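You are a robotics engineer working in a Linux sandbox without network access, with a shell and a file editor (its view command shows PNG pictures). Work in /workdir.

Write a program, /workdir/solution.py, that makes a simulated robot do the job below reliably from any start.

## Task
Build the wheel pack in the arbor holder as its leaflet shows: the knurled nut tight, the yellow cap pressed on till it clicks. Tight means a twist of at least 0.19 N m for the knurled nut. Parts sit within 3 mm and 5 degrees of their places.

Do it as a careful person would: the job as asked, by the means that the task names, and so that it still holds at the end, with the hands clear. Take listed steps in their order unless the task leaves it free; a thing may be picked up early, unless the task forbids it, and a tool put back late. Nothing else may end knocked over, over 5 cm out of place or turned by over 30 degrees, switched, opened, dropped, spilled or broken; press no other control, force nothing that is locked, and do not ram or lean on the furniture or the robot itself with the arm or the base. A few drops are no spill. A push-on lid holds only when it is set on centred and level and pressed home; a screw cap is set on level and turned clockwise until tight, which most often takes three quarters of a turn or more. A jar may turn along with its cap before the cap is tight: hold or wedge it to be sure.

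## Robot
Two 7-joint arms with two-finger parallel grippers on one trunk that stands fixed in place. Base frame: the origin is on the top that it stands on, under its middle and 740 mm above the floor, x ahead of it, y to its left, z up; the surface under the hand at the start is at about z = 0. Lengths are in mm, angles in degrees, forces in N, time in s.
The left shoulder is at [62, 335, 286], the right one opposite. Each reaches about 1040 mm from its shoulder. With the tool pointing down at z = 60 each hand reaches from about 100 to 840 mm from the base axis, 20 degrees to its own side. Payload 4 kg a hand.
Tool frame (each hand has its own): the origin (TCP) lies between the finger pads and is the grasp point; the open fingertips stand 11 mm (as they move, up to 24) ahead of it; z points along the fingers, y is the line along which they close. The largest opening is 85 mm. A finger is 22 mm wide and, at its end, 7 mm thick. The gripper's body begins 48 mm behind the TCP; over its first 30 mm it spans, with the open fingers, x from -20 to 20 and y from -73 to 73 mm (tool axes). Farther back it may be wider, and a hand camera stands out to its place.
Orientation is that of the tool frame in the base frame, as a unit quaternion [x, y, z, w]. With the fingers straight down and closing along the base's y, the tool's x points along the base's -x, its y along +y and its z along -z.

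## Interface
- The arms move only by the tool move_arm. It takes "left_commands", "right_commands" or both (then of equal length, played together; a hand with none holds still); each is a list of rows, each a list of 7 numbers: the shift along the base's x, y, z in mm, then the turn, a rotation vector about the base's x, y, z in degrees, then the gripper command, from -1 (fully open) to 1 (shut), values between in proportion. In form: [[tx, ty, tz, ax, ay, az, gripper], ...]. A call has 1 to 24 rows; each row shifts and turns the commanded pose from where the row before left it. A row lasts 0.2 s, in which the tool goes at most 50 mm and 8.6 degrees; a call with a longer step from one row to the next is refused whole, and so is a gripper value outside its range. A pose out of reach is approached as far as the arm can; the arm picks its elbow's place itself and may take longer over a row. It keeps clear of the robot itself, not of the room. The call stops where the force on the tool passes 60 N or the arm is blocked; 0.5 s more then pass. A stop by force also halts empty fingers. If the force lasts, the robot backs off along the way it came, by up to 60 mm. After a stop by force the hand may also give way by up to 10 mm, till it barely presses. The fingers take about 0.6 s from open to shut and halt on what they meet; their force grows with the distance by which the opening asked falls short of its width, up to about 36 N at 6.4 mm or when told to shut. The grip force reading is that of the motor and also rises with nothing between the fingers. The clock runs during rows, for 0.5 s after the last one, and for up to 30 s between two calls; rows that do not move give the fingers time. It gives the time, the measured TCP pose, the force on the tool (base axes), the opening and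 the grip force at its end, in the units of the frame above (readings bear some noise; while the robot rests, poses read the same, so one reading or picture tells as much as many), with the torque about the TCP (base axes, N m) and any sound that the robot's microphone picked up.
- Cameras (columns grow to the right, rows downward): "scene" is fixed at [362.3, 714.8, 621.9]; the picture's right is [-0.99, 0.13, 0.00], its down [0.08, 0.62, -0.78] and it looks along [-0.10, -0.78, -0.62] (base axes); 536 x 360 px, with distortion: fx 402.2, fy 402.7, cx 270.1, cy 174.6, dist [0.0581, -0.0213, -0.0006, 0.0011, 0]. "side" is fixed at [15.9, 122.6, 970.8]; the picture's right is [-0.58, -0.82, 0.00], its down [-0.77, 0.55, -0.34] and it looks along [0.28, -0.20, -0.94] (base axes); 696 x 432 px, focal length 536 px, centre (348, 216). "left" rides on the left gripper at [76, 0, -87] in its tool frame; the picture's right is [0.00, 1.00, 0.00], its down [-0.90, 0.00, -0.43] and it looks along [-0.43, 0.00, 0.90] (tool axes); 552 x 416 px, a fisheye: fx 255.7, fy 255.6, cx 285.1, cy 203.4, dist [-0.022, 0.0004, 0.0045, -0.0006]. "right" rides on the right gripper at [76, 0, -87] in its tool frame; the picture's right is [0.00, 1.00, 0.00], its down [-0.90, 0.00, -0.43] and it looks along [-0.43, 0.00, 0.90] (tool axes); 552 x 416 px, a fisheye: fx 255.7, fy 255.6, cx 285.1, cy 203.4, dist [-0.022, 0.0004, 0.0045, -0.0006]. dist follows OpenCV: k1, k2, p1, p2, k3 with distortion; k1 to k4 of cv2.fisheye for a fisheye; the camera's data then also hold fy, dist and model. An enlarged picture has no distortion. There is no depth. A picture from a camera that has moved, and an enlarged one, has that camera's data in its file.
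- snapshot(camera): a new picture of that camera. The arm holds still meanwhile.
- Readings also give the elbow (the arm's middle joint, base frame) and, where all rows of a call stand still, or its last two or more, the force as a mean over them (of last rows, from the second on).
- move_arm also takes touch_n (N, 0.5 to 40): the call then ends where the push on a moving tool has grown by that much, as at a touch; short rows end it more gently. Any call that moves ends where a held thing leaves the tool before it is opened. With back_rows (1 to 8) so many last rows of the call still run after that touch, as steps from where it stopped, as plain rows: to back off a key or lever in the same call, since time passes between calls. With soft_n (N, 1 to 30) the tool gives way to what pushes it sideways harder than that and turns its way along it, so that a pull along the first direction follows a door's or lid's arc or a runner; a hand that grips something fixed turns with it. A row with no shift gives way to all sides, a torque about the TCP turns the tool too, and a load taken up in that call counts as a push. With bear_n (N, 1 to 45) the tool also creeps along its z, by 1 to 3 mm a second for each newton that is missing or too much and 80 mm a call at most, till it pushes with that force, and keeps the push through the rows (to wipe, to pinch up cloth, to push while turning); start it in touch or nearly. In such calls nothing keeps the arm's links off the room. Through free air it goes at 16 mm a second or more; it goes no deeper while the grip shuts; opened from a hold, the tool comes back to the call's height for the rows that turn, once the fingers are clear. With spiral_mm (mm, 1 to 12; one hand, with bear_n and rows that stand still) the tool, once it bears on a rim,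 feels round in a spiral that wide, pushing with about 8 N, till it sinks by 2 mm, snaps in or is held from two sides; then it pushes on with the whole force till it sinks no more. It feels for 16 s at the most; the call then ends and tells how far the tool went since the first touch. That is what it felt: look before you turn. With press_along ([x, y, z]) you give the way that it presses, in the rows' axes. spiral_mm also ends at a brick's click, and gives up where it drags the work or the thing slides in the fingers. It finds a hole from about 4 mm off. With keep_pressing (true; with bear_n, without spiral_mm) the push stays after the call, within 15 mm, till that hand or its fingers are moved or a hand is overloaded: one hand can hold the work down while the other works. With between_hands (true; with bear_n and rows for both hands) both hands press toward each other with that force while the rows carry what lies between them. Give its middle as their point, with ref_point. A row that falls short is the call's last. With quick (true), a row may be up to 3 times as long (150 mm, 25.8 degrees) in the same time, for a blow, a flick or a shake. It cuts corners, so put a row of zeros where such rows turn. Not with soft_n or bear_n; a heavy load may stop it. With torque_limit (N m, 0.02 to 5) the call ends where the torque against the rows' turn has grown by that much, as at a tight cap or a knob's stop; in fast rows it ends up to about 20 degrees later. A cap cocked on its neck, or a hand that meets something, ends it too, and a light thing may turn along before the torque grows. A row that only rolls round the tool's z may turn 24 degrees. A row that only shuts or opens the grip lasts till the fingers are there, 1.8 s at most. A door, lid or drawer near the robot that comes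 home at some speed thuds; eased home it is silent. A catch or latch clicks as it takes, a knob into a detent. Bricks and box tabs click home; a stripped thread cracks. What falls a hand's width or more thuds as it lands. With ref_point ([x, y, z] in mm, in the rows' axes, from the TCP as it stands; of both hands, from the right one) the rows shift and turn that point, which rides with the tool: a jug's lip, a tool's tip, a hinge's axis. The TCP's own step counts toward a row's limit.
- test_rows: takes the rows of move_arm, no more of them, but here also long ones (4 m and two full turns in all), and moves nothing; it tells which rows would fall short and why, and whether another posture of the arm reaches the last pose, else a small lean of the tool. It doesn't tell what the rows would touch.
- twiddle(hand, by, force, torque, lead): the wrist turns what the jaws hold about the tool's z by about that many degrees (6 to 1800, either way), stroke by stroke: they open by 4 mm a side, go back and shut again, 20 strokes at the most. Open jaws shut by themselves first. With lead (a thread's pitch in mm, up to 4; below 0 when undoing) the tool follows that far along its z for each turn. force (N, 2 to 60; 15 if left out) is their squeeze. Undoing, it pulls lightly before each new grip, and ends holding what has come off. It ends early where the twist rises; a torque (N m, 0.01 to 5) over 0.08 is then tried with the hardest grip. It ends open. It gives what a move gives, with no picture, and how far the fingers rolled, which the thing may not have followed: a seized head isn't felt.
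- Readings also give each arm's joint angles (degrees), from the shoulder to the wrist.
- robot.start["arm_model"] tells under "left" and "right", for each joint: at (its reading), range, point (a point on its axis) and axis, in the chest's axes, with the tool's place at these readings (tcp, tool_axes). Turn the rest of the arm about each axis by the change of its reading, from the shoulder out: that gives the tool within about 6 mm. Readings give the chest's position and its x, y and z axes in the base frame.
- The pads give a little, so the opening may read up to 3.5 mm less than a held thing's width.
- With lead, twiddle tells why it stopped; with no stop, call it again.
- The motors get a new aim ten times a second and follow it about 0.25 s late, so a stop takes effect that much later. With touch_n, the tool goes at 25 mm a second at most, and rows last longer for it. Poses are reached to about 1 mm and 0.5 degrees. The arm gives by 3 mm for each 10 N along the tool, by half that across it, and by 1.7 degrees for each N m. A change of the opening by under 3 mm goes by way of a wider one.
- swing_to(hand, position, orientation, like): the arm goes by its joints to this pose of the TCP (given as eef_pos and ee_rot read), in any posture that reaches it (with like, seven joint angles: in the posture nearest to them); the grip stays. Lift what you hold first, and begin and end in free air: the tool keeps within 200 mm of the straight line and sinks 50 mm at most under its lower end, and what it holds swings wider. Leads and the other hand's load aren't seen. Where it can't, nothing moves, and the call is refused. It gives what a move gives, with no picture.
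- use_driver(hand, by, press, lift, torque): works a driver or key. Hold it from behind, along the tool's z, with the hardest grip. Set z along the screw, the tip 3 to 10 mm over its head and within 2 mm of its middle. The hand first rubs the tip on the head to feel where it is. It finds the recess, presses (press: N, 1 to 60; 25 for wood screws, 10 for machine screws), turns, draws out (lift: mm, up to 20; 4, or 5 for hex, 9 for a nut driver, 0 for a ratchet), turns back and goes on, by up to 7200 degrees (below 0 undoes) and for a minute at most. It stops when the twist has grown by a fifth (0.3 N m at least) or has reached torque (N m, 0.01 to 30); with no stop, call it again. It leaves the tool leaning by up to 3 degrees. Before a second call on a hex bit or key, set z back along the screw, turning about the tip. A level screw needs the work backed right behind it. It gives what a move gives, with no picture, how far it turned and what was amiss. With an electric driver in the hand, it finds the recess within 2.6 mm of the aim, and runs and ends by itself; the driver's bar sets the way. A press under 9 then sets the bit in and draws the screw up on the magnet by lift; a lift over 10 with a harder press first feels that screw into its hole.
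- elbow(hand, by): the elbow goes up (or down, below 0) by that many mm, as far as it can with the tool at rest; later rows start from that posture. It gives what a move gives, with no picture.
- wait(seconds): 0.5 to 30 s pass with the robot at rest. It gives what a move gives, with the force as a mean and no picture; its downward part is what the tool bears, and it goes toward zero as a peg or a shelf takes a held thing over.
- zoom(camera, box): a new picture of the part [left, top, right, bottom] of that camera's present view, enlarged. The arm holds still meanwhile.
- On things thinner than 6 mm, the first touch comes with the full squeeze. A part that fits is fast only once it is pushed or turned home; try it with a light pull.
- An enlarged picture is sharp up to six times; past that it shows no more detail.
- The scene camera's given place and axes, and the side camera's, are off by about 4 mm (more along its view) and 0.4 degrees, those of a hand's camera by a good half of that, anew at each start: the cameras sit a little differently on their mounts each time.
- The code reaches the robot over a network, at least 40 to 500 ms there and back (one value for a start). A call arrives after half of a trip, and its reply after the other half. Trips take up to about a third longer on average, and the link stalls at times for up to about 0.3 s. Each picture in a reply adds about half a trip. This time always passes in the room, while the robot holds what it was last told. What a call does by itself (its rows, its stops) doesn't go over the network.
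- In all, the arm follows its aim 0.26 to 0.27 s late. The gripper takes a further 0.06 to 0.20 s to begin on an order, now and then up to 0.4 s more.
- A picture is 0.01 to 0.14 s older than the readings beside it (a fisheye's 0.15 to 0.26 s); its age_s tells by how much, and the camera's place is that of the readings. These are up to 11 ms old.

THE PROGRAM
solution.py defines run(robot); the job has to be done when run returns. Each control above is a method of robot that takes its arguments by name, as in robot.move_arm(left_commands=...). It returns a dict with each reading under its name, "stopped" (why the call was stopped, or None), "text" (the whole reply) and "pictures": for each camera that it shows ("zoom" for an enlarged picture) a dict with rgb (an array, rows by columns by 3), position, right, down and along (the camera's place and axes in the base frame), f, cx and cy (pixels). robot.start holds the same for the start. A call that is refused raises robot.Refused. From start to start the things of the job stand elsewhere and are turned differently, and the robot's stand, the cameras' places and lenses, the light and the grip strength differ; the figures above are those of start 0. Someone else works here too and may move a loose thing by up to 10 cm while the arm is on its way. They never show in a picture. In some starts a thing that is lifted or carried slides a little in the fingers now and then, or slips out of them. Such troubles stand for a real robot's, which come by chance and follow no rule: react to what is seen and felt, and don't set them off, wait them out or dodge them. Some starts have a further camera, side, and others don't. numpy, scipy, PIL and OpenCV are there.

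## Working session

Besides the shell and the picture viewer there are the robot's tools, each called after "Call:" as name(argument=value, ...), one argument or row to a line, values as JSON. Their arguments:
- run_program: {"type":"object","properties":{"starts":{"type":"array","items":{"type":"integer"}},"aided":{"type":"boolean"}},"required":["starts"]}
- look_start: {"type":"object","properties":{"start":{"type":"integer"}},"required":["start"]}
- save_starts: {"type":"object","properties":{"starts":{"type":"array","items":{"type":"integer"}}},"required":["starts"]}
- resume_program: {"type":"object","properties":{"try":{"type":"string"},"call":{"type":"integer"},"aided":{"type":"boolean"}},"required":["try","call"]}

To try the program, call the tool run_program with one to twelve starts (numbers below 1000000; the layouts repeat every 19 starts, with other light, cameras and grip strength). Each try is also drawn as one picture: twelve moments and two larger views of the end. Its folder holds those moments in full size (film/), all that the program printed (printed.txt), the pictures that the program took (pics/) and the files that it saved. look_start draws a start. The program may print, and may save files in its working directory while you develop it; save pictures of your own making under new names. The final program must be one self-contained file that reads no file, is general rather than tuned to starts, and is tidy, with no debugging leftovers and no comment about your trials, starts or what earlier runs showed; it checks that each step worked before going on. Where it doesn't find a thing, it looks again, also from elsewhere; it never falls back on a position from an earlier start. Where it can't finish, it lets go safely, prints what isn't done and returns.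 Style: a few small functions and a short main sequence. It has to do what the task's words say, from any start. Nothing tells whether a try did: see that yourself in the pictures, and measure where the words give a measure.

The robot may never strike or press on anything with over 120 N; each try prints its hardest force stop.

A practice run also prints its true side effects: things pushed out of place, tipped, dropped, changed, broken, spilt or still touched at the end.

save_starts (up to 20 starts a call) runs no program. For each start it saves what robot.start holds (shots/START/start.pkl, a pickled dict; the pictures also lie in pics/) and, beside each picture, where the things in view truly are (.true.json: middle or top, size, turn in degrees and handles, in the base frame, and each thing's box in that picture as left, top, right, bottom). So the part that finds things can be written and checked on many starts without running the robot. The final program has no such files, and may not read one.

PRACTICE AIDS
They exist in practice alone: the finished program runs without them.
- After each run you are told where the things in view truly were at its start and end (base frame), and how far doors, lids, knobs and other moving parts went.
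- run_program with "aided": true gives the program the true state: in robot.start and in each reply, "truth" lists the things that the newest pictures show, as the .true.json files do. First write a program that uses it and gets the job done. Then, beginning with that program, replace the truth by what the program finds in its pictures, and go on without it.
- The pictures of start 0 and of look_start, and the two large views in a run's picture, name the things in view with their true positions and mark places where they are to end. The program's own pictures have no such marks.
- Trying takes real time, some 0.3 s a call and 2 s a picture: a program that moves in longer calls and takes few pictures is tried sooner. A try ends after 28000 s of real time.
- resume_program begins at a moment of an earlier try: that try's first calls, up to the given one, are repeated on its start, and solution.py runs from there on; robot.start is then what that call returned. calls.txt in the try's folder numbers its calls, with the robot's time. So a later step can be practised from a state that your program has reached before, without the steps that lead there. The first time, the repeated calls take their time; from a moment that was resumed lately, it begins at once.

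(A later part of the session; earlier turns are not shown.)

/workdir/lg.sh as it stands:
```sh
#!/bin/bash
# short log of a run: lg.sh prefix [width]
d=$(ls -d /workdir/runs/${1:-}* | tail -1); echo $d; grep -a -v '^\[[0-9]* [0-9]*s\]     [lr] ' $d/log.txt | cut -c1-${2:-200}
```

```bash
cd /workdir && for s in 57 63 64; do ./lg.sh 024_start$s 200 | grep -av ' find \(cup\|wide\|narrow\|blue\|brass\|knurled\|black\|red\|yellow\)' | sed -n '/===== fit arbor/,/===== fit blue/p'; echo; done; for s in 57 58 59; do ./lg.sh 024_start$s 200 | sed -n '/===== fit cup/,/===== fit brass/p'; echo; done
```

```text
[184 395s] ===== fit arbor real 977s mem 322
[184 395s] plan arbor right cost 13.8 lean -90 tcp [  3.7 -21.1  60. ] open 31.8 z [-17.  -2. -99.] x [   1. -100.    2.] 5.2s
[184 395s] plan arbor right cost 6.2 lean 100 tcp [-21.1  -0.   22.3] open 31.8 z [  0.  15. -99.] x [-1. 99. 15.] 2.1s
[195 431s] inspect arbor 0.59 0.59 [287.2 214.8  23.2] tilt 90.9 yaw 1.7 TRUE [287.0, 215.0, 23.0] 91 0.0
[195 431s] plan arbor left cost 9.6 lean -75 tcp [22.2 -8.1 40.3] open 31.8 z [-23. -27. -93.] x [  7. -96.  27.] 3.3s
[209 467s] gripped hover score 0.67 shift [ 0.9 -0.   0. ]
[213 472s] measure_hold FAILED the arbor does not show clearly in the fingers
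[213 472s] pick FAILED the arbor does not show clearly in the fingers
[213 472s] fit FAILED the arbor does not show clearly in the fingers
[213 472s] set_down arbor
[218 494s] ===== fit arbor real 1080s mem 322
[218 494s] plan arbor left cost 3.5 lean -75 tcp [12.9 -7.5 38. ] open 31.8 z [ 24.  33. -91.] x [83. 43. 37.] 1.9s
[225 508s] inspect FAILED the arbor is not where it was seen 0.01 0.02
[225 508s] pick FAILED the arbor is not where it was seen
[225 508s] fit FAILED the arbor is not where it was seen
[225 508s] ===== fit arbor real 1099s mem 322
[225 508s] relocate arbor [214.4  -4.4  89.6]
[252 535s] find arbor 0.68 [ 85.1 -66.7  16.2] tilt 97.1 yaw 74.3 TRUE [86.0, -67.0, 17.0] 97 74.0 24s
[252 535s] plan arbor left cost 11.1 lean -75 tcp [ 20.4 -11.8  50.3] open 31.8 z [-36.  48. -80.] x [39. 86. 34.] 7.6s
[259 566s] inspect arbor 0.56 0.56 [ 86.2 -66.6  18. ] tilt 96.2 yaw 74.4 TRUE [86.0, -67.0, 17.0] 97 74.0
[259 566s] plan arbor left cost 11.3 lean -75 tcp [ 17.9 -10.3  49.5] open 26.8 z [-41.  48. -78.] x [39. 86. 32.] 8.4s
[271 595s] gripped hover score 0.60 shift [-1.2  0.5  0. ]
[275 600s] hold [41.5 -0.  32.3] axis [-96.8   0.  -25. ] score 0.42 change 1.4 [ 85.3 -69.3 166.4] tilt 96.6 yaw 8.1 TRUE [86.0, -69.0, 167.0] 97 74.0
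[280 613s] hold [41.5 -0.  32.3] axis [-96.4   0.  -26.5] score 0.61 change 1.5 [316.8  41.4 155. ] tilt 0.8 yaw 89.9 TRUE [317.0, 42.0, 155.0] 1 88.0
[280 613s] over; low [325.1  57.6 106.6]
[285 620s] slid, short 0.1
[294 637s] seat True 0.58 0.58 [-0.1  0.1 -0.4] [314.9  40.3 113.6] tilt 0.0 yaw 89.9 TRUE [315.0, 40.0, 114.0] 0 89.0
[294 637s] ===== fit blue spacer real 1305s mem 322

[85 166s] ===== fit arbor real 575s mem 323
[85 166s] plan None 28.4s
[85 166s] plan arbor right cost 11.8 lean 100 tcp [-15.3  -0.   -2.7] open 60 z [  0.  15. -99.] x [ 2. 99. 15.] 32.0s
[95 227s] inspect arbor 0.52 0.52 [351.9 287.7  22.1] tilt 91.1 yaw 1.0 TRUE [352.0, 287.0, 23.0] 91 0.0
[95 227s] plan None 20.5s
[95 227s] plan arbor right cost 11.3 lean 100 tcp [-13.2   7.6  -2.7] open 60 z [  1.  15. -99.] x [ 1. 99. 15.] 14.7s
[105 270s] gripped hover score 0.62 shift [0.8 0.1 0. ]
[109 276s] hold [-0.1  0.  15.7] axis [98.   0.  19.9] score 0.42 change 0.6 [355.  287.4 171.2] tilt 92.6 yaw 3.2 TRUE [354.0, 288.0, 173.0] 91 1.0
[109 276s] fit FAILED the arbor needs another grip
[109 276s] set_down arbor
[110 279s] TWIST drop arbor [313.9 110.9 203.9]
[119 305s] ===== fit arbor real 794s mem 323
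[119 305s] plan arbor right cost 6.3 lean 80 tcp [-9.8 11.6 28.7] open 31.8 z [ 28.  34. -90.] x [-96.   6. -28.] 2.8s
[126 327s] inspect FAILED the arbor is not where it was seen 0.02 0.00
[126 327s] pick FAILED the arbor is not where it was seen
[126 327s] fit FAILED the arbor is not where it was seen
[126 327s] ===== fit arbor real 817s mem 323
[126 327s] relocate arbor [190.4 185.8  25.4]
[156 375s] find arbor 0.62 [295.1 166.4  28.6] tilt 96.8 yaw 4.5 TRUE [295.0, 166.0, 29.0] 97 66.0 28s
[156 375s] plan arbor left cost 5.6 lean 90 tcp [-2.7 15.2 26. ] open 31.8 z [-16. -11. -98.] x [  7.  99. -12.] 3.0s
[163 407s] inspect arbor 0.64 0.64 [295.1 166.7  28.8] tilt 97.4 yaw 88.6 TRUE [295.0, 166.0, 29.0] 97 66.0
[163 407s] plan arbor right cost 3.9 lean 80 tcp [-5.2 14.3 28.7] open 31.8 z [ -4. -30. -95.] x [  6.  95. -30.] 3.1s
[176 441s] gripped hover score 0.53 shift [ 0.7 -1.1  0. ]
[180 447s] hold [-24.9   0.   20.8] axis [ 98.5   0.  -17.5] score 0.38 change 1.1 [296.4 167.8 167. ] tilt 97.7 yaw 88.8 TRUE [296.0, 168.0, 168.0] 97 66.0
[185 464s] hold [-26.    0.   21.9] axis [ 98.5   0.  -17.4] score 0.41 change 1.2 [ 364.  -111.6  155.3] tilt 0.1 yaw 0.2 TRUE [363.0, -110.0, 157.0] 1 0.0
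[185 464s] over; low [358.8 -93.7  87.4]
[191 474s] slid, short 0.2
[201 497s] seat True 0.48 0.48 [ 0.3 -0.1  0. ] [ 364.9 -109.8  114. ] tilt 0.0 yaw 0.2 TRUE [365.0, -110.0, 114.0] 0 0.0
[201 497s] plan red spacer right cost 6.0 lean 30 tcp [-7.3 -0.  24.7] open 44 z [-10.  49. -87.] x [-18.  85.  50.] 4.9s
[201 497s] ===== fit blue spacer real 1013s mem 323

[86 154s] ===== fit arbor real 687s mem 329
[86 154s] plan arbor left cost 33.0 lean 70 tcp [-22.6   4.  100.4] open 31.8 z [ 16. -46. -87.] x [ 10.  89. -45.] 25.9s
[86 154s] plan arbor right cost 12.2 lean 140 tcp [-1.7  9.8 -5.9] open 60 z [ -7.  68. -73.] x [15. 73. 67.] 17.7s
[95 203s] inspect arbor 0.55 0.56 [509.1 400.6  18.8] tilt 97.1 yaw 2.5 TRUE [510.0, 401.0, 17.0] 97 2.0
[95 203s] plan arbor left cost 30.3 lean 70 tcp [-6.9 18.9 99.3] open 31.8 z [ 21. -46. -86.] x [ 11.  89. -45.] 5.2s
[95 203s] plan arbor right cost 11.2 lean 140 tcp [-6.4  7.6 -5.9] open 60 z [ -4.  68. -73.] x [11. 73. 68.] 7.6s
[107 246s] gripped hover score 0.54 shift [ 0.9 -0.1  0. ]
[111 252s] hold [-3.7 -0.  10.8] axis [64.3  0.  76.6] score 0.64 change 0.3 [510.3 400.7 167.4] tilt 97.1 yaw 2.2 TRUE [510.0, 402.0, 166.0] 97 2.0
[111 252s] fit FAILED the arbor needs another grip
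[111 252s] set_down arbor
[111 252s] route 4 0.2s
[111 252s] TWIST drop arbor [507.9 345.2 174.3]
[121 279s] ===== fit arbor real 852s mem 329
[121 279s] plan arbor right cost 4.9 lean 80 tcp [-7.6 13.2 28.7] open 31.8 z [ 29.  17. -94.] x [-96.   3. -28.] 2.1s
[129 301s] inspect FAILED the arbor is not where it was seen 0.00 0.00
[129 301s] pick FAILED the arbor is not where it was seen
[129 301s] fit FAILED the arbor is not where it was seen
[129 301s] ===== fit arbor real 876s mem 329
[129 301s] relocate arbor [190.2 180.2  24.7]
[159 342s] find arbor 0.65 [502.6 401.5  17.9] tilt 97.1 yaw 29.2 TRUE [503.0, 401.0, 17.0] 97 49.0 12s
[159 342s] plan arbor left cost 31.1 lean 70 tcp [-22.6   4.  100.4] open 31.8 z [ 19. -48. -86.] x [ 20.  87. -44.] 4.5s
[159 342s] plan arbor right cost 14.6 lean 140 tcp [ -4.1  11.2 -11.2] open 60 z [ -7.  70. -71.] x [29. 70. 66.] 6.1s
[168 379s] inspect arbor 0.66 0.66 [502.2 401.7  17.9] tilt 97.1 yaw 84.2 TRUE [503.0, 401.0, 17.0] 97 49.0
[168 379s] plan arbor left cost 32.9 lean -75 tcp [20.7  0.  97.5] open 26.8 z [ 16. -40. -90.] x [-18. -91.  37.] 5.0s
[168 379s] plan arbor right cost 14.6 lean 140 tcp [ -6.9  12.  -10.5] open 60 z [-10.  70. -70.] x [32. 69. 65.] 6.7s
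[178 415s] gripped hover score 0.63 shift [ 0.6 -0.5  0. ]
[182 420s] measure_hold FAILED the arbor does not show clearly in the fingers
[182 420s] pick FAILED the arbor does not show clearly in the fingers
[182 420s] fit FAILED the arbor does not show clearly in the fingers
[182 420s] set_down arbor
[182 420s] route 4 0.2s
[191 446s] ===== fit arbor real 1051s mem 329
[191 446s] plan arbor right cost 5.0 lean 90 tcp [-7.7 13.4 26. ] open 31.8 z [ 12.   0. -99.] x [-99.  -0. -12.] 2.0s
[199 468s] inspect arbor 0.53 0.53 [133.5 178.8  17.8] tilt 96.8 yaw 4.9 TRUE [134.0, 179.0, 17.0] 97 80.0
[199 468s] plan arbor right cost 4.7 lean 90 tcp [-7.7 13.4 26. ] open 31.8 z [ 12.   4. -99.] x [-99.  -1. -12.] 2.0s
[210 503s] gripped hover score 0.56 shift [ 0.3 -0.2  0. ]
[214 509s] hold [-25.5  -0.   15.8] axis [100.    0.    2.3] score 0.44 change 0.8 [134.7 178.7 165.6] tilt 98.0 yaw 5.4 TRUE [135.0, 179.0, 166.0] 97 80.0
[214 509s] bring_over FAILED the arbor needs another grip
[214 509s] insert FAILED the arbor needs another grip
[214 509s] fit FAILED the arbor needs another grip
[214 509s] set_down arbor
[220 526s] ===== fit arbor real 1140s mem 329
[220 526s] plan arbor right cost 4.2 lean 90 tcp [-7.7 13.4 26. ] open 31.8 z [ 11.  -6. -99.] x [-86.  50. -13.] 3.5s
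[227 544s] inspect arbor 0.59 0.59 [141.7  81.4  17.8] tilt 97.0 yaw 64.0 TRUE [143.0, 82.0, 17.0] 97 47.0
[227 544s] plan arbor right cost 3.1 lean -75 tcp [  7.5 -12.9  30. ] open 31.8 z [ 29. -24. -93.] x [ 82. -44.  37.] 4.3s
[239 570s] gripped hover score 0.64 shift [0.7 0.6 0. ]
[243 575s] hold [25.1  0.  22.6] axis [-96.5  -0.  -26.3] score 0.49 change 0.3 [142.1  81.7 168.6] tilt 96.5 yaw 63.7 TRUE [143.0, 82.0, 168.0] 97 47.0
[248 588s] hold [25.  -0.  22.6] axis [-96.  -0. -28.] score 0.44 change 0.8 [365.6 -10.7 154.8] tilt 1.1 yaw 0.1 TRUE [365.0, -9.0, 155.0] 0 89.0
[248 588s] over; low [371.7 -22.3  88.3]
[256 599s] slid, short 0.5
[266 625s] seat True 0.62 0.62 [0.2 0.1 0. ] [364.6  -9.5 114. ] tilt 0.0 yaw 0.1 TRUE [365.0, -10.0, 114.0] 0 89.0
[266 625s] plan knurled nut right cost 3.5 lean -15 tcp [ 3.7  0.  21.9] open 46 z [  3. -23. -97.] x [-17.  96. -23.] 2.5s
[266 625s] ===== fit blue spacer real 1280s mem 329

[524 1118s] ===== fit cup wheel real 2029s mem 322
[524 1118s] plan None 1.2s
[524 1118s] plan cup wheel left cost 14.9 lean -125 tcp [ 5.8  0.  -6.5] open 85.0 z [-32. -74. -59.] x [-25. -53.  81.] 7.9s
[535 1145s] inspect cup wheel 0.65 0.65 [ 225.9 -321.7   14. ] tilt 179.6 yaw 85.0 TRUE [226.0, -321.0, 14.0] 180 39.0
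[535 1145s] plan None 0.8s
[535 1145s] plan cup wheel left cost 15.0 lean -125 tcp [ 5.8  0.  -6.5] open 85.0 z [-47. -67. -57.] x [-32. -47.  82.] 4.7s
[546 1182s] gripped hover score 0.62 shift [ 0.4 -0.4  0. ]
[550 1188s] hold [-2.2 -0.   8.6] axis [-81.9   0.   57.4] score 0.55 change 1.0 [ 224.8 -322.   253.4] tilt 179.7 yaw 54.6 TRUE [225.0, -322.0, 253.0] 180 39.0
[550 1188s] fit FAILED the cup wheel needs another grip
[550 1188s] set_down cup wheel
[555 1216s] ===== fit cup wheel real 2158s mem 322
[555 1216s] plan cup wheel left cost 4.0 lean -90 tcp [ 5.8  0.  14. ] open 85.0 z [  -1.   -0. -100.] x [50. 87. -0.] 1.1s
[562 1227s] inspect cup wheel 0.80 0.09 [400.7 145.6  19.4] tilt 15.8 yaw 87.5 TRUE [401.0, 145.0, 20.0] 16 81.0
[562 1227s] plan cup wheel left cost 0.7 lean 15 tcp [-1.5 -0.  19.6] open 85.0 z [  -4.    2. -100.] x [-21. -98.  -1.] 0.5s
[572 1250s] gripped hover score 0.82 shift [ 1.1 -0.6  0. ]
[576 1257s] hold [-3.7 -0.  19.4] axis [ 25.9  -0.  -96.6] score 0.58 change 0.8 [402.6 144.8 257.9] tilt 15.8 yaw 77.0 TRUE [403.0, 145.0, 258.0] 16 82.0
[580 1261s] hold [-3.7 -0.  19.4] axis [ 25.9   0.  -96.6] score 0.68 change 0.8 [315.7  41.1 227.9] tilt 0.3 yaw 60.1 TRUE [316.0, 41.0, 228.0] 1 65.0
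[580 1261s] over; low [315.7  41.4 174.7]
[586 1270s] slid, short -0.0
[595 1285s] seat True 0.56 0.56 [-0.1  0.6 -0.3] [314.9  40.8 154.7] tilt 0.0 yaw 89.9 TRUE [315.0, 40.0, 155.0] 0 65.0
[595 1285s] ===== fit brass bush real 2248s mem 322

[459 1119s] ===== fit cup wheel real 1836s mem 324
[459 1119s] plan None 0.5s
[459 1119s] plan cup wheel left cost 14.1 lean 140 tcp [-1.1 -0.  -7.4] open 85.0 z [ 65. -16. -75.] x [-73.  17. -67.] 4.3s
[466 1137s] inspect cup wheel 0.66 0.66 [ 445.6 -310.4   15.3] tilt 179.6 yaw 19.9 TRUE [446.0, -311.0, 14.0] 180 67.0
[466 1137s] plan None 0.9s
[466 1137s] plan cup wheel right cost 12.9 lean 140 tcp [-1.1 -0.  -6.4] open 85.0 z [-12. -63. -77.] x [ 13.  76. -64.] 7.9s
[482 1182s] gripped hover score 0.41 shift [0.4 0.1 0. ]
[486 1190s] hold [2.8 0.  6.6] axis [64.6 -0.  76.3] score 0.56 change 1.1 [ 445.5 -310.5  252.7] tilt 179.2 yaw 80.1 TRUE [445.0, -310.0, 252.0] 180 67.0
[486 1190s] fit FAILED the cup wheel needs another grip
[486 1190s] set_down cup wheel
[493 1221s] ===== fit cup wheel real 1976s mem 324
[493 1221s] plan cup wheel right cost 2.9 lean 70 tcp [-5.4 -0.  19. ] open 85.0 z [ -0.  35. -94.] x [  0. -94. -35.] 3.0s
[500 1234s] inspect FAILED the cup wheel is not where it was seen 0.22 0.04
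[500 1234s] pick FAILED the cup wheel is not where it was seen
[500 1234s] fit FAILED the cup wheel is not where it was seen
[500 1234s] ===== fit cup wheel real 1995s mem 324
[500 1234s] relocate cup wheel [ 445.5 -315.5   37.1]
[527 1277s] find cup wheel 0.77 [ 446.2 -271.9   13.6] tilt 0.3 yaw 66.5 TRUE [446.0, -272.0, 14.0] 0 11.0 15s
[527 1277s] plan cup wheel right cost 0.8 lean -0 tcp [ 0.   0.  19.8] open 85.0 z [  -0.    1. -100.] x [  6. 100.   1.] 0.6s
[535 1306s] inspect cup wheel 0.81 0.81 [ 445.9 -271.7   13.1] tilt 0.3 yaw 1.7 TRUE [446.0, -272.0, 14.0] 0 11.0
[535 1306s] plan cup wheel right cost 0.8 lean -0 tcp [ 0.   0.  19.8] open 85.0 z [   0.   -0. -100.] x [ 78. -62.   1.] 0.7s
[546 1336s] gripped hover score 0.82 shift [-0.7  0.1  0. ]
[550 1343s] hold [ 0.3  0.  20.1] axis [   1.    0. -100.] score 0.67 change 0.6 [ 445.1 -271.   252.8] tilt 0.5 yaw 51.7 TRUE [446.0, -272.0, 254.0] 0 11.0
[554 1350s] hold [ 0.3  0.  20.1] axis [   1.   -0. -100.] score 0.68 change 0.2 [365.8 -11.1 230.8] tilt 0.1 yaw 30.4 TRUE [367.0, -11.0, 231.0] 1 80.0
[554 1350s] over; low [364.8 -10.1 175.1]
[558 1358s] slid, short -0.4
[567 1376s] seat True 0.69 0.69 [-0.4  0.2 -0.3] [364.9  -9.6 154.7] tilt 0.0 yaw 0.1 TRUE [365.0, -10.0, 155.0] 0 79.0
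[567 1376s] ===== fit brass bush real 2173s mem 324

[418 912s] ===== fit cup wheel real 1547s mem 329
[418 912s] plan cup wheel right cost 0.4 lean -0 tcp [ 0.   0.  19.8] open 85.0 z [   1.   -1. -100.] x [ 76. -65.   2.] 0.7s
[426 929s] inspect cup wheel 0.80 0.81 [ 451.9 -241.6   37.5] tilt 0.7 yaw 1.2 TRUE [452.0, -241.0, 38.0] 0 22.0
[426 929s] plan cup wheel right cost 0.4 lean -0 tcp [ 0.   0.  19.8] open 85.0 z [   1.   -1. -100.] x [ 66. -75.   1.] 0.6s
[439 958s] gripped hover score 0.80 shift [-0.5  0.9  0. ]
[443 964s] hold [ 0.6 -0.  19.1] axis [  -0.    0. -100.] score 0.66 change 0.5 [ 453.2 -241.4  251.4] tilt 0.7 yaw 40.8 TRUE [454.0, -242.0, 252.0] 1 22.0
[447 970s] hold [ 0.6 -0.  19.1] axis [  -0.    0. -100.] score 0.69 change 0.3 [365.6 -11.6 230.7] tilt 0.2 yaw 14.9 TRUE [366.0, -11.0, 231.0] 1 86.0
[447 970s] over; low [364.5 -10.6 174.1]
[453 980s] slid, short -0.3
[462 996s] seat True 0.57 0.57 [ 0.2 -0.3  0.8] [365.2 -10.8 155.8] tilt 0.0 yaw 0.1 TRUE [365.0, -10.0, 155.0] 0 87.0
[462 996s] ===== fit brass bush real 1680s mem 329
```

```bash
cd /workdir && ls && wc -l src/* && cat src/50_arm.py && cat src/80_job.py
```

```text
__pycache__
build.sh
collect.py
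dat.py
data
dev
ed.py
ev.sh
exp0.py
last.sh
lg.sh
lib0.py
mont.py
ortho.py
pics
rect.py
rp.py
runs
shots
sol.py
solution.py
src
start0
t1.py
t10.py
t11.py
t12.py
t13.py
t14.py
t15.py
t16.py
t17.py
t18.py
t19.py
t2.py
t20.py
t21.py
t22.py
t23.py
t24.py
t25.py
t26.py
t27.py
t28.py
t29.py
t3.py
t30.py
t31.py
t32.py
t33.py
t34.py
t35.py
t36.py
t37.py
t38.py
t39.py
t4.py
t40.py
t41.py
t42.py
t43.py
t44.py
t45.py
t46.py
t47.py
t5.py
t6.py
t7.py
t8.py
t9.py
tr.py
   77 src/10_head.py
  182 src/20_shapes.py
  223 src/30_vision.py
  139 src/40_finding.py
  115 src/45_bench.py
  191 src/50_arm.py
  135 src/60_plan.py
  214 src/70_looking.py
  172 src/75_grips.py
  288 src/80_job.py
 1736 total
# ---------------------------------------------------------------- the arms

UPPER_ARM, FOREARM, HAND = 420.8, 314.3, 309.5
JOINT_RANGES = np.array([(-175, 175), (-126, 126), (-175, 175), (2, 145), (-175, 175), (-117, 117), (-175, 175)])
JOINT_SIGNS = {"left": np.array([-1, 1, 1, 1, 1, 1, 1]), "right": np.array([1, 1, -1, 1, -1, 1, -1])}
CAMERA, PALM, OPEN = np.array([75.6, 0, -87.3]), -48.0, 85.0


def tool(azimuth, lean=0):
    """The axes of a tool that points down, its camera to that azimuth, and then leans so that the camera rises."""
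    return turn(Z, azimuth - 180) @ turn(Y, 180 + lean)


def tip_depth(width):
    """How far the fingertips stand ahead of the TCP at this opening."""
    return np.sqrt(57 ** 2 - (width / 2 - 5.5) ** 2) - 32.4


def hand_boxes(width):
    """The hand at this opening as boxes, each with its ranges of x, |y| and z."""
    inner, tip = width / 2, tip_depth(width)
    return np.array([[(-11, 11), (inner, inner + 7), (tip - 6, tip)],
                     [(-11, 11), (inner, inner + 13), (tip - 40, tip - 6)],
                     [(-20, 20), (inner, inner + 34), (PALM, tip - 39)],
                     [(-21, 21), (inner, 66), (PALM, -34)],
                     [(-22, 22), (0, max(66, inner + 33)), (-100, PALM)],
                     [(-59, 100), (0, 21), (-121, -82)],
                     [(30, 82), (0, 48), (-167, -140)],
                     [(-40, 40), (0, 40), (-260, -100)]])


@lru_cache(maxsize=100)
def hand_skin(width):
    """Points all over the hand at this opening."""
    points = []
    for k, box in enumerate(hand_boxes(width)):
        step = 4 if k < 2 else 10
        grid = lattice(*(np.linspace(a, b, 2 + int((b - a) / step)) for a, b in box)).reshape(-1, 3)
        points.append(grid[np.isclose(grid[..., None], box).any((1, 2))])
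    points = np.vstack(points)
    return np.vstack([points, points * [1, -1, 1]])


def in_hand(points, width, margin):
    """Whether any of the points (tool frame) lies in the hand. The margin does not apply toward the pads."""
    boxes = hand_boxes(width) + [(-margin, margin), (0, margin), (-margin, margin)]
    boxes[:4, 1, 0] += 0.5
    points = np.c_[points[:, 0], np.abs(points[:, 1]), points[:, 2]][:, None]
    return ((points >= boxes[..., 0]) & (points <= boxes[..., 1])).all(-1).any()


@dataclass(eq=False)
class Hold:
    """A part between the fingers: its pose in the tool frame, and its width where they press."""
    part: Part
    pose: tuple
    width: float

    @property
    def release(self):
        """The opening at which the fingers are clear of it."""
        return min(max(self.width + 8, 32), OPEN)

    def load(self, every=1):
        """Points all over the hand and the part (tool frame)."""
        return np.vstack([hand_skin(self.width)[::every], placed(self.pose, self.part.shape.skin[::5 * every])])


def white_of(picture):
    pixels = picture["rgb"][::4, ::4].reshape(-1, 3).astype(float)
    grey = pixels[(np.ptp(pixels, axis=1) < 0.25 * pixels.max(1)) & (pixels.max(1) > 60)]
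    return np.median(grey / grey[:, 1:2], 0)


class Arm:
    """One arm with its hand and camera."""

    def __init__(self, robot, side):
        self.robot, self.side, self.reading = robot, side, robot.start
        self.outward = Y if side == "left" else -Y
        self.shoulder = np.array([60, 0, 285.8]) + 330 * self.outward
        self.lens = robot.start["pictures"][side]
        self.camera = CAMERA, self.pose[1].T @ camera_of(self.lens)[1]
        self.white, self.mount = white_of(self.lens), np.zeros(6)
        self.offset, self.pictures = 0 * Z, 0  # the mean gap between the camera's told place and the readings'
        self.opening = OPEN
        self.holder = None  # the holder's pose as this arm measures it
        self.hold = None
        self.clicked = False

    def read(self, name):
        return np.array(self.reading[f"{self.side}_{name}"], float)

    @property
    def pose(self):
        return self.read("eef_pos"), Rotation.from_quat(self.read("ee_rot")).as_matrix()

    @property
    def joints(self):
        return self.read("joint angles") * JOINT_SIGNS[self.side]

    def solve(self, pose):
        """The joint angles for this pose with the elbow up, or None."""
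        reach = pose[0] - HAND * pose[1][:, 2] - self.shoulder
        d = np.linalg.norm(reach)
        if not 250 < d < 730:
            return None
        q1 = np.degrees(np.arctan2(reach[1], reach[0]))
        q2 = np.degrees(np.arccos(reach[2] / d) - np.arccos((UPPER_ARM ** 2 + d * d - FOREARM ** 2) / (2 * UPPER_ARM * d)))
        q4 = np.degrees(np.arccos((d * d - UPPER_ARM ** 2 - FOREARM ** 2) / (2 * UPPER_ARM * FOREARM)))
        m = (turn(Z, q1) @ turn(Y, q2 + q4)).T @ pose[1]
        wrist = np.degrees([np.arctan2(m[1, 2], m[0, 2]), np.arccos(np.clip(m[2, 2], -1, 1)), np.arctan2(-m[2, 1], m[2, 0])])
        if abs(wrist[0]) > 115:
            wrist = (wrist * [1, -1, 1] + [360, 180, 360]) % 360 - 180
        return np.r_[q1, q2, 0, q4, wrist]

    def chain(self, joints):
        """The elbow, the wrist and the tool's pose at these joint angles."""
        upper = turn(Z, joints[0]) @ turn(Y, joints[1])
        fore = upper @ turn(Z, joints[2]) @ turn(Y, joints[3])
        hand = fore @ turn(Z, joints[4]) @ turn(Y, joints[5]) @ turn(Z, joints[6] + 180)
        elbow = self.shoulder + UPPER_ARM * upper[:, 2]
        wrist = elbow + FOREARM * fore[:, 2]
        return elbow, wrist, (wrist + HAND * hand[:, 2], hand)

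    def call(self, control, **arguments):
        """Calls one of the robot's controls for this hand. Gives why it stopped, if it did."""
        if control not in ("move_arm", "wait"):
            arguments["hand"] = self.side
        try:
            self.reading = getattr(self.robot, control)(**arguments)
        except self.robot.Refused as refusal:
            raise Failed(f"{control} was refused: {refusal}")
        self.clicked |= any(f"heard: {sound}" in self.reading["text"] for sound in ("snap", "click"))
        return self.reading["stopped"]

    def play(self, rows, **options):
        """Plays rows of shifts and turns with the grip as it is."""
        grip = float(np.clip(1 - 2 * self.opening / OPEN, -1, 1))
        return self.call("move_arm", **{f"{self.side}_commands": [[*map(float, row), grip] for row in rows]}, **options)

    def move(self, pose, step=30.0, **options):
        """Goes straight to the pose. Gives why it stopped, if it did."""
        while True:
            now = self.pose
            way = np.r_[pose[0] - now[0], turn_vector(pose[1] @ now[1].T)]
            count = int(max(np.linalg.norm(way[:3]) / step, np.linalg.norm(way[3:]) / 6)) + 1
            stopped = self.play([way / count] * min(count, 24), **options)
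            if stopped or count <= 24 or np.linalg.norm(self.pose[0] - now[0]) < 1:
                return stopped

    def settle(self, pose, **options):
        """Goes to the pose, and corrects what is left over."""
        for _ in range(3):
            stopped = self.move(pose, **options)
            if stopped or (np.linalg.norm(self.pose[0] - pose[0]) < 1.1 and np.linalg.norm(turn_vector(pose[1] @ self.pose[1].T)) < 0.7):
                return stopped

    def grip(self, opening):
        self.opening = min(opening, OPEN)
        self.play([np.zeros(6)] * 3)

    def swing(self, joints, pose):
        """Goes by the joints to the pose. Gives whether the robot found a way."""
        try:
            stopped = self.call("swing_to", position=pose[0].tolist(), orientation=Rotation.from_matrix(pose[1]).as_quat().tolist(),
                                like=(joints * JOINT_SIGNS[self.side]).tolist())
        except Failed:
            return False
        if stopped:
            raise Failed(f"the {self.side} arm was stopped on its way")
        return True

    def view(self, point, radius):
        """An enlarged picture of what lies within the radius around the point."""
        self.call("wait", seconds=0.5)
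        x, y, z = placed(inverse(compose(self.pose, self.camera)), point)
        off = np.hypot(x, y) + 1e-6
        half = min(self.lens["f"] * np.arctan(radius / np.hypot(off, z)), 200)
        middle = self.lens["f"] * np.arctan2(off, z) * np.array([x, y]) / off + (self.lens["cx"], self.lens["cy"])
        middle = np.clip(middle, half + 1, np.array(self.lens["rgb"].shape[1::-1]) - half - 1)
        view = View(self.robot.zoom(camera=self.side, box=np.r_[middle - half, middle + half].tolist())["pictures"]["zoom"], self)
        self.pictures += 1
        self.offset = self.offset + (view.given[0] - placed(self.pose, CAMERA)) / self.pictures
        return view

    def load(self):
        """Points all over the hand and the part in it (tool frame)."""
        return self.hold.load() if self.hold else hand_skin(self.opening)


# ---------------------------------------------------------------- handling the parts

TOUCH = 7.0
DOWN = [0, 0, -1]


def holds_part(arm):
    return abs(arm.read("grip_width") - arm.hold.width + 1) < 3


def lift(arm):
    high = raised(arm.pose, arm.hold)
    if high[0][2] > arm.pose[0][2] + 15:
        arm.move(high, step=15)


def let_go(arm):
    """Opens the fingers a little and takes the hand straight up."""
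    opening, arm.hold = max(arm.hold.release if arm.hold else 0, arm.read("grip_width") + 8), None
    arm.grip(opening)
    lift(arm)


def pick(job, part, choose):
    """Measures the part from near by, and picks it up by the plan that choose(job, part) gives."""
    plan = choose(job, part)
    inspect(job, plan.arm if plan else min(job.arms, key=lambda arm: np.linalg.norm(arm.shoulder - part.pose[0])), part)
    plan = choose(job, part)
    if plan is None:
        part.lose()
        raise Failed(f"there is no room to grip the {part.name}")
    part.tried.append(plan)
    grip(job, plan.arm, part, plan)
    part.lose()
    part.missed.clear()
    plan.arm.move(shifted(plan.arm.pose, 20 * Z), step=4)
    lift(plan.arm)
    measure_hold(plan.arm)
    return plan


def grip(job, arm, part, plan):
    """Comes down over the part, looks at it once more, and shuts the fingers on it."""
    arm.grip(plan.opening)
    go(job, arm, raised(plan.hover))
    if arm.settle(plan.hover, touch_n=TOUCH):
        part.lose()
        raise Failed(f"the hand met something over the {part.name}")
    pose, score = refine([arm.view(*middle_of(part))], part.shape, part.pose, reaches=(3, 2, 1, 1, 0.7), freedom=np.eye(6)[:2])
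    if score < 0.25:
        raise Failed(f"the {part.name} has moved")
    goal = shifted(plan.pose, pose[0] - part.pose[0])
    stopped = any(arm.move(shifted(goal, -back * goal[1][:, 2]), step=2.5, touch_n=TOUCH) for back in (25, 12))
    if (stopped or arm.settle(goal, step=2.5, touch_n=TOUCH)) and np.linalg.norm(arm.pose[0] - goal[0]) > 3.5:
        part.lose()
        raise Failed(f"the hand met something beside the {part.name}")
    arm.grip(0)
    centre = placed(inverse(arm.pose), placed(goal, plan.hold.pose[0]))
    arm.hold, arm.clicked = replace(plan.hold, pose=(centre * [1, 0, 1], plan.hold.pose[1])), False
    if not holds_part(arm):
        arm.hold = None
        arm.grip(plan.opening)
        raise Failed(f"the fingers did not get the {part.name}")


def measure_hold(arm):
    """Looks how the part sits in the fingers. Gives by how much that has changed."""
    hold = arm.hold
    view = arm.view(*middle_of(hold.part, compose(arm.pose, hold.pose)))
    if not holds_part(arm):
        raise Failed(f"the {hold.part.name} slipped out")
    hand = compose(view.given, inverse(arm.camera))
    pose, score, change = between_pads(view, hold.part.shape, hand, compose(hand, hold.pose))
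    if score < 0.25:
        raise Failed(f"the {hold.part.name} does not show clearly in the fingers")
    centre, axes = compose(inverse(hand), pose)
    hold.pose = centre * [1, 0, 1], axes
    return change


def at_height(hold, pose, height):
    """The tool's pose, shifted up or down till the held part's lower end is at that height."""
    return shifted(pose, Z * (height - placed(compose(pose, hold.pose), hold.part.shape.low * Z)[2]))


def bring_over(job, arm, height):
    """Holds the part upright at that height over the holder. Gives the lowest pose to which the hand can take it."""
    hold = arm.hold
    for _ in range(4):
        low = fitting(job.room(*job.stack), job.stack, arm, hold)[1]
        if low is None:
            raise Failed(f"the {hold.part.name} needs another grip")
        place, over = compose(low, hold.pose), at_height(hold, low, height)
        if np.linalg.norm((over[0] - arm.pose[0])[:2]) > 15 or np.linalg.norm(turn_vector(over[1] @ arm.pose[1].T)) > 8:
            lift(arm)
            go(job, arm, raised(low, hold))
        stopped = arm.move(over, touch_n=TOUCH)
        if measure_hold(arm) < 3 and not stopped:
            return compose(place, inverse(hold.pose))
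    raise Failed(f"the {hold.part.name} keeps sliding in the fingers")


def slide_down(arm, level, free):
    """Lowers the tool to that height in steps, giving way to what guides the part, till it is there or stays stuck."""
    stalls = 0
    for _ in range(30):
        height, push = arm.pose[0][2], (arm.read("force") - free)[:2]
        if height < level + 0.8 or stalls == 2 or not holds_part(arm):
            return
        way = np.r_[0.13 * push * (np.linalg.norm(push) > 2), max(level - height, -12), 0, 0, 0]
        stalls = stalls + 1 if arm.play([way / 4] * 4, touch_n=TOUCH) and arm.pose[0][2] > height - 1.5 else 0


def feel_for_fit(arm, way):
    """Bears lightly on the held part, and twists it by that many degrees about its axis or, with none, moves it in a spiral."""
    if way:
        axis = (compose(arm.pose, arm.hold.pose)[0] - arm.pose[0]).tolist()
        count = min(abs(way), 24)
        arm.play([[0, 0, 0, 0, 0, way / count]] * count, bear_n=8, press_along=DOWN, ref_point=axis, torque_limit=0.25)
    else:
        arm.play([np.zeros(6)], bear_n=8, press_along=DOWN, spiral_mm=4)


def insert(job, arm):
    """Brings the held part onto the holder, feels for the fit if it does not go at once, and lets go of it there."""
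    hold, part, clear = arm.hold, arm.hold.part, (ARBOR_TOP if job.stack else SOCKET_TOP) + 10
    for ways in ((10, -20), (22, -44)) if part.shape is ARBOR else ((0,), (0,)):
        low = bring_over(job, arm, clear)
        level = low[0][2] - 7 * bool(part.loose)
        entered = max(at_height(hold, low, part.mouth - (10 if part.shape is ARBOR else 5))[0][2], low[0][2] + 1)
        free = arm.read("force")
        arm.settle(at_height(hold, low, part.mouth + 4), step=4, touch_n=TOUCH)
        slide_down(arm, level, free)
        for way in ways:
            if arm.pose[0][2] > entered and holds_part(arm):
                feel_for_fit(arm, way)
                slide_down(arm, level, free)
        passed = part.loose and arm.pose[0][2] < level + 0.8
        if arm.pose[0][2] <= entered and not passed:
            part.lose(job.holder[0])
            return let_go(arm)
        arm.move(at_height(hold, arm.pose, clear), step=8)
    if passed and part.shape.symmetric:
        hold.pose = flipped(hold.pose)
        raise Failed(f"the {part.name} does not catch this way up")
    raise Failed(f"the {part.name} does not go on")


def set_down(job, arm):
    """Sets the held part on a free spot."""
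    hold, room = arm.hold, job.room()
    low = setting_down(room, arm, hold)[1]
    if low is None:
        low = room.free_spots[0] + Z * (2 - (hold.load() @ tool(0)[2]).min()), tool(0)
    go(job, arm, raised(low, hold))
    if not arm.move(shifted(low, 12 * Z), touch_n=TOUCH):
        arm.settle(low, step=1.5, touch_n=TOUCH)
    hold.part.pose = compose(arm.pose, hold.pose)
    let_go(arm)


def free_hand(job, arm):
    """Takes the hand up and clear; what it still holds is set down."""
    if arm.hold and arm.read("grip_width") < 3:
        arm.hold.part.lose(arm.pose[0])
        arm.hold = None
    lift(arm)
    if arm.hold:
        set_down(job, arm)


# ---------------------------------------------------------------- the job

PITCH, TIGHT = 1.75, 0.3  # of the arbor's thread (mm); the twist to which the nut is done up (N m)


def fit(job, part):
    """Brings the part onto the holder from wherever it is."""
    if part.pose is None:
        relocate(job, part)
    if part.fitted:
        return
    plan = pick(job, part, grip_to_fit)
    if not plan.direct:
        raise Failed(f"the {part.name} needs another grip")
    insert(job, plan.arm)
    if not seated(job, part):
        raise Failed(f"the {part.name} is not on its seat")


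def move_aside(job, part):
    if part.pose is None and part.last is not None:
        relocate(job, part)
    if walled_in(job, part):
        set_down(job, pick(job, part, grip_to_move).arm)


def make_room(job):
    """Moves away the parts that the growing pack would wall in."""
    for part in job.parts[2:]:
        with suppress(Failed):
            persist(job, 3, move_aside, part)


def stand_over(job, opening, height):
    """Takes the hand, pointing down and so far open, down the arbor's axis till its fingertips are at that height."""
    arm, room = job.arms[0], job.room()
    poses = [(arm.holder[0] + Z * (height + tip_depth(opening)), tool(azimuth)) for azimuth in range(0, 360, 15)]
    pose = min(poses, key=lambda pose: strain(room, arm, [pose]) + abs(arm.solve(pose)[6]) / 90)
    arm.grip(opening)
    go(job, arm, raised(pose))
    if arm.settle(shifted(pose, Z * max(ARBOR_TOP + 8 - height, 0)), touch_n=TOUCH) or arm.settle(pose, step=3, touch_n=TOUCH):
        raise Failed("the hand met something over the arbor")
    return arm


def tighten(job, nut):
    """Runs the nut down its thread from above, and proves its twist with a slow turn."""
    arm = stand_over(job, 46, nut.pose[0][2] - 3)
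    start, left = arm.pose[0][2], nut.pose[0][2] - nut.seat
    for _ in range(6):
        if arm.call("twiddle", by=1800, lead=PITCH, force=15, torque=TIGHT) or start - arm.pose[0][2] > left + 3:
            break
    nut.pose = shifted(nut.pose, -Z * min(start - arm.pose[0][2], left))
    arm.grip(0)
    tight = "torque" in (arm.play([[0, 0, 0, 0, 0, -0.4]] * 24, torque_limit=0.25) or "")
    let_go(arm)
    if not (tight and check_seat(job, nut, 0)):
        raise Failed("the nut is not tight on the bush")
    nut.loose = 0


def press(job, cap):
    """Presses on the cap with the shut fingertips, a little harder each time, till it clicks."""
    arm = stand_over(job, 0, cap.pose[0][2] + cap.shape.high + 6)
    for force in (18, 28, 38):
        arm.move(shifted(arm.pose, -18 * Z), step=1, touch_n=force)
        if arm.clicked:
            break
    lift(arm)
    if not (arm.clicked and check_seat(job, cap, 0)):
        raise Failed("the cap did not click")
    cap.loose = 0


def persist(job, tries, step, *arguments):
    """Does the step; where it fails, frees the hand and starts it over."""
    for left in reversed(range(tries)):
        try:
            free_hand(job, job.arms[0])
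            return step(job, *arguments)
        except Failed as failure:
            print(f"{failure}".capitalize() + ".")
            if not left:
                raise


def withdraw(job):
    """Parks both arms with empty hands. A part that finds no way to a free spot is set down where it is."""
    arm = job.arms[0]
    with suppress(Failed):
        free_hand(job, arm)
    if arm.hold:
        arm.move(at_height(arm.hold, arm.pose, 0), touch_n=TOUCH)
        let_go(arm)
    for arm in job.arms:
        with suppress(Failed):
            park(job, arm)


def run(robot):
    job = Job(robot)
    arbor, *rings, nut, cap = job.parts
    try:
        persist(job, 2, locate_holder)
        persist(job, 2, survey)
        make_room(job)
        persist(job, 12, fit, arbor)
        make_room(job)
        for part in rings + [nut]:
            persist(job, 12, fit, part)
        persist(job, 3, tighten, nut)
        persist(job, 12, fit, cap)
        persist(job, 2, press, cap)
        print("The wheel pack is built.")
    except Failed:
        print("Not done:", ", ".join(part.name for part in job.parts if part.loose or not part.fitted))
    withdraw(job)
```

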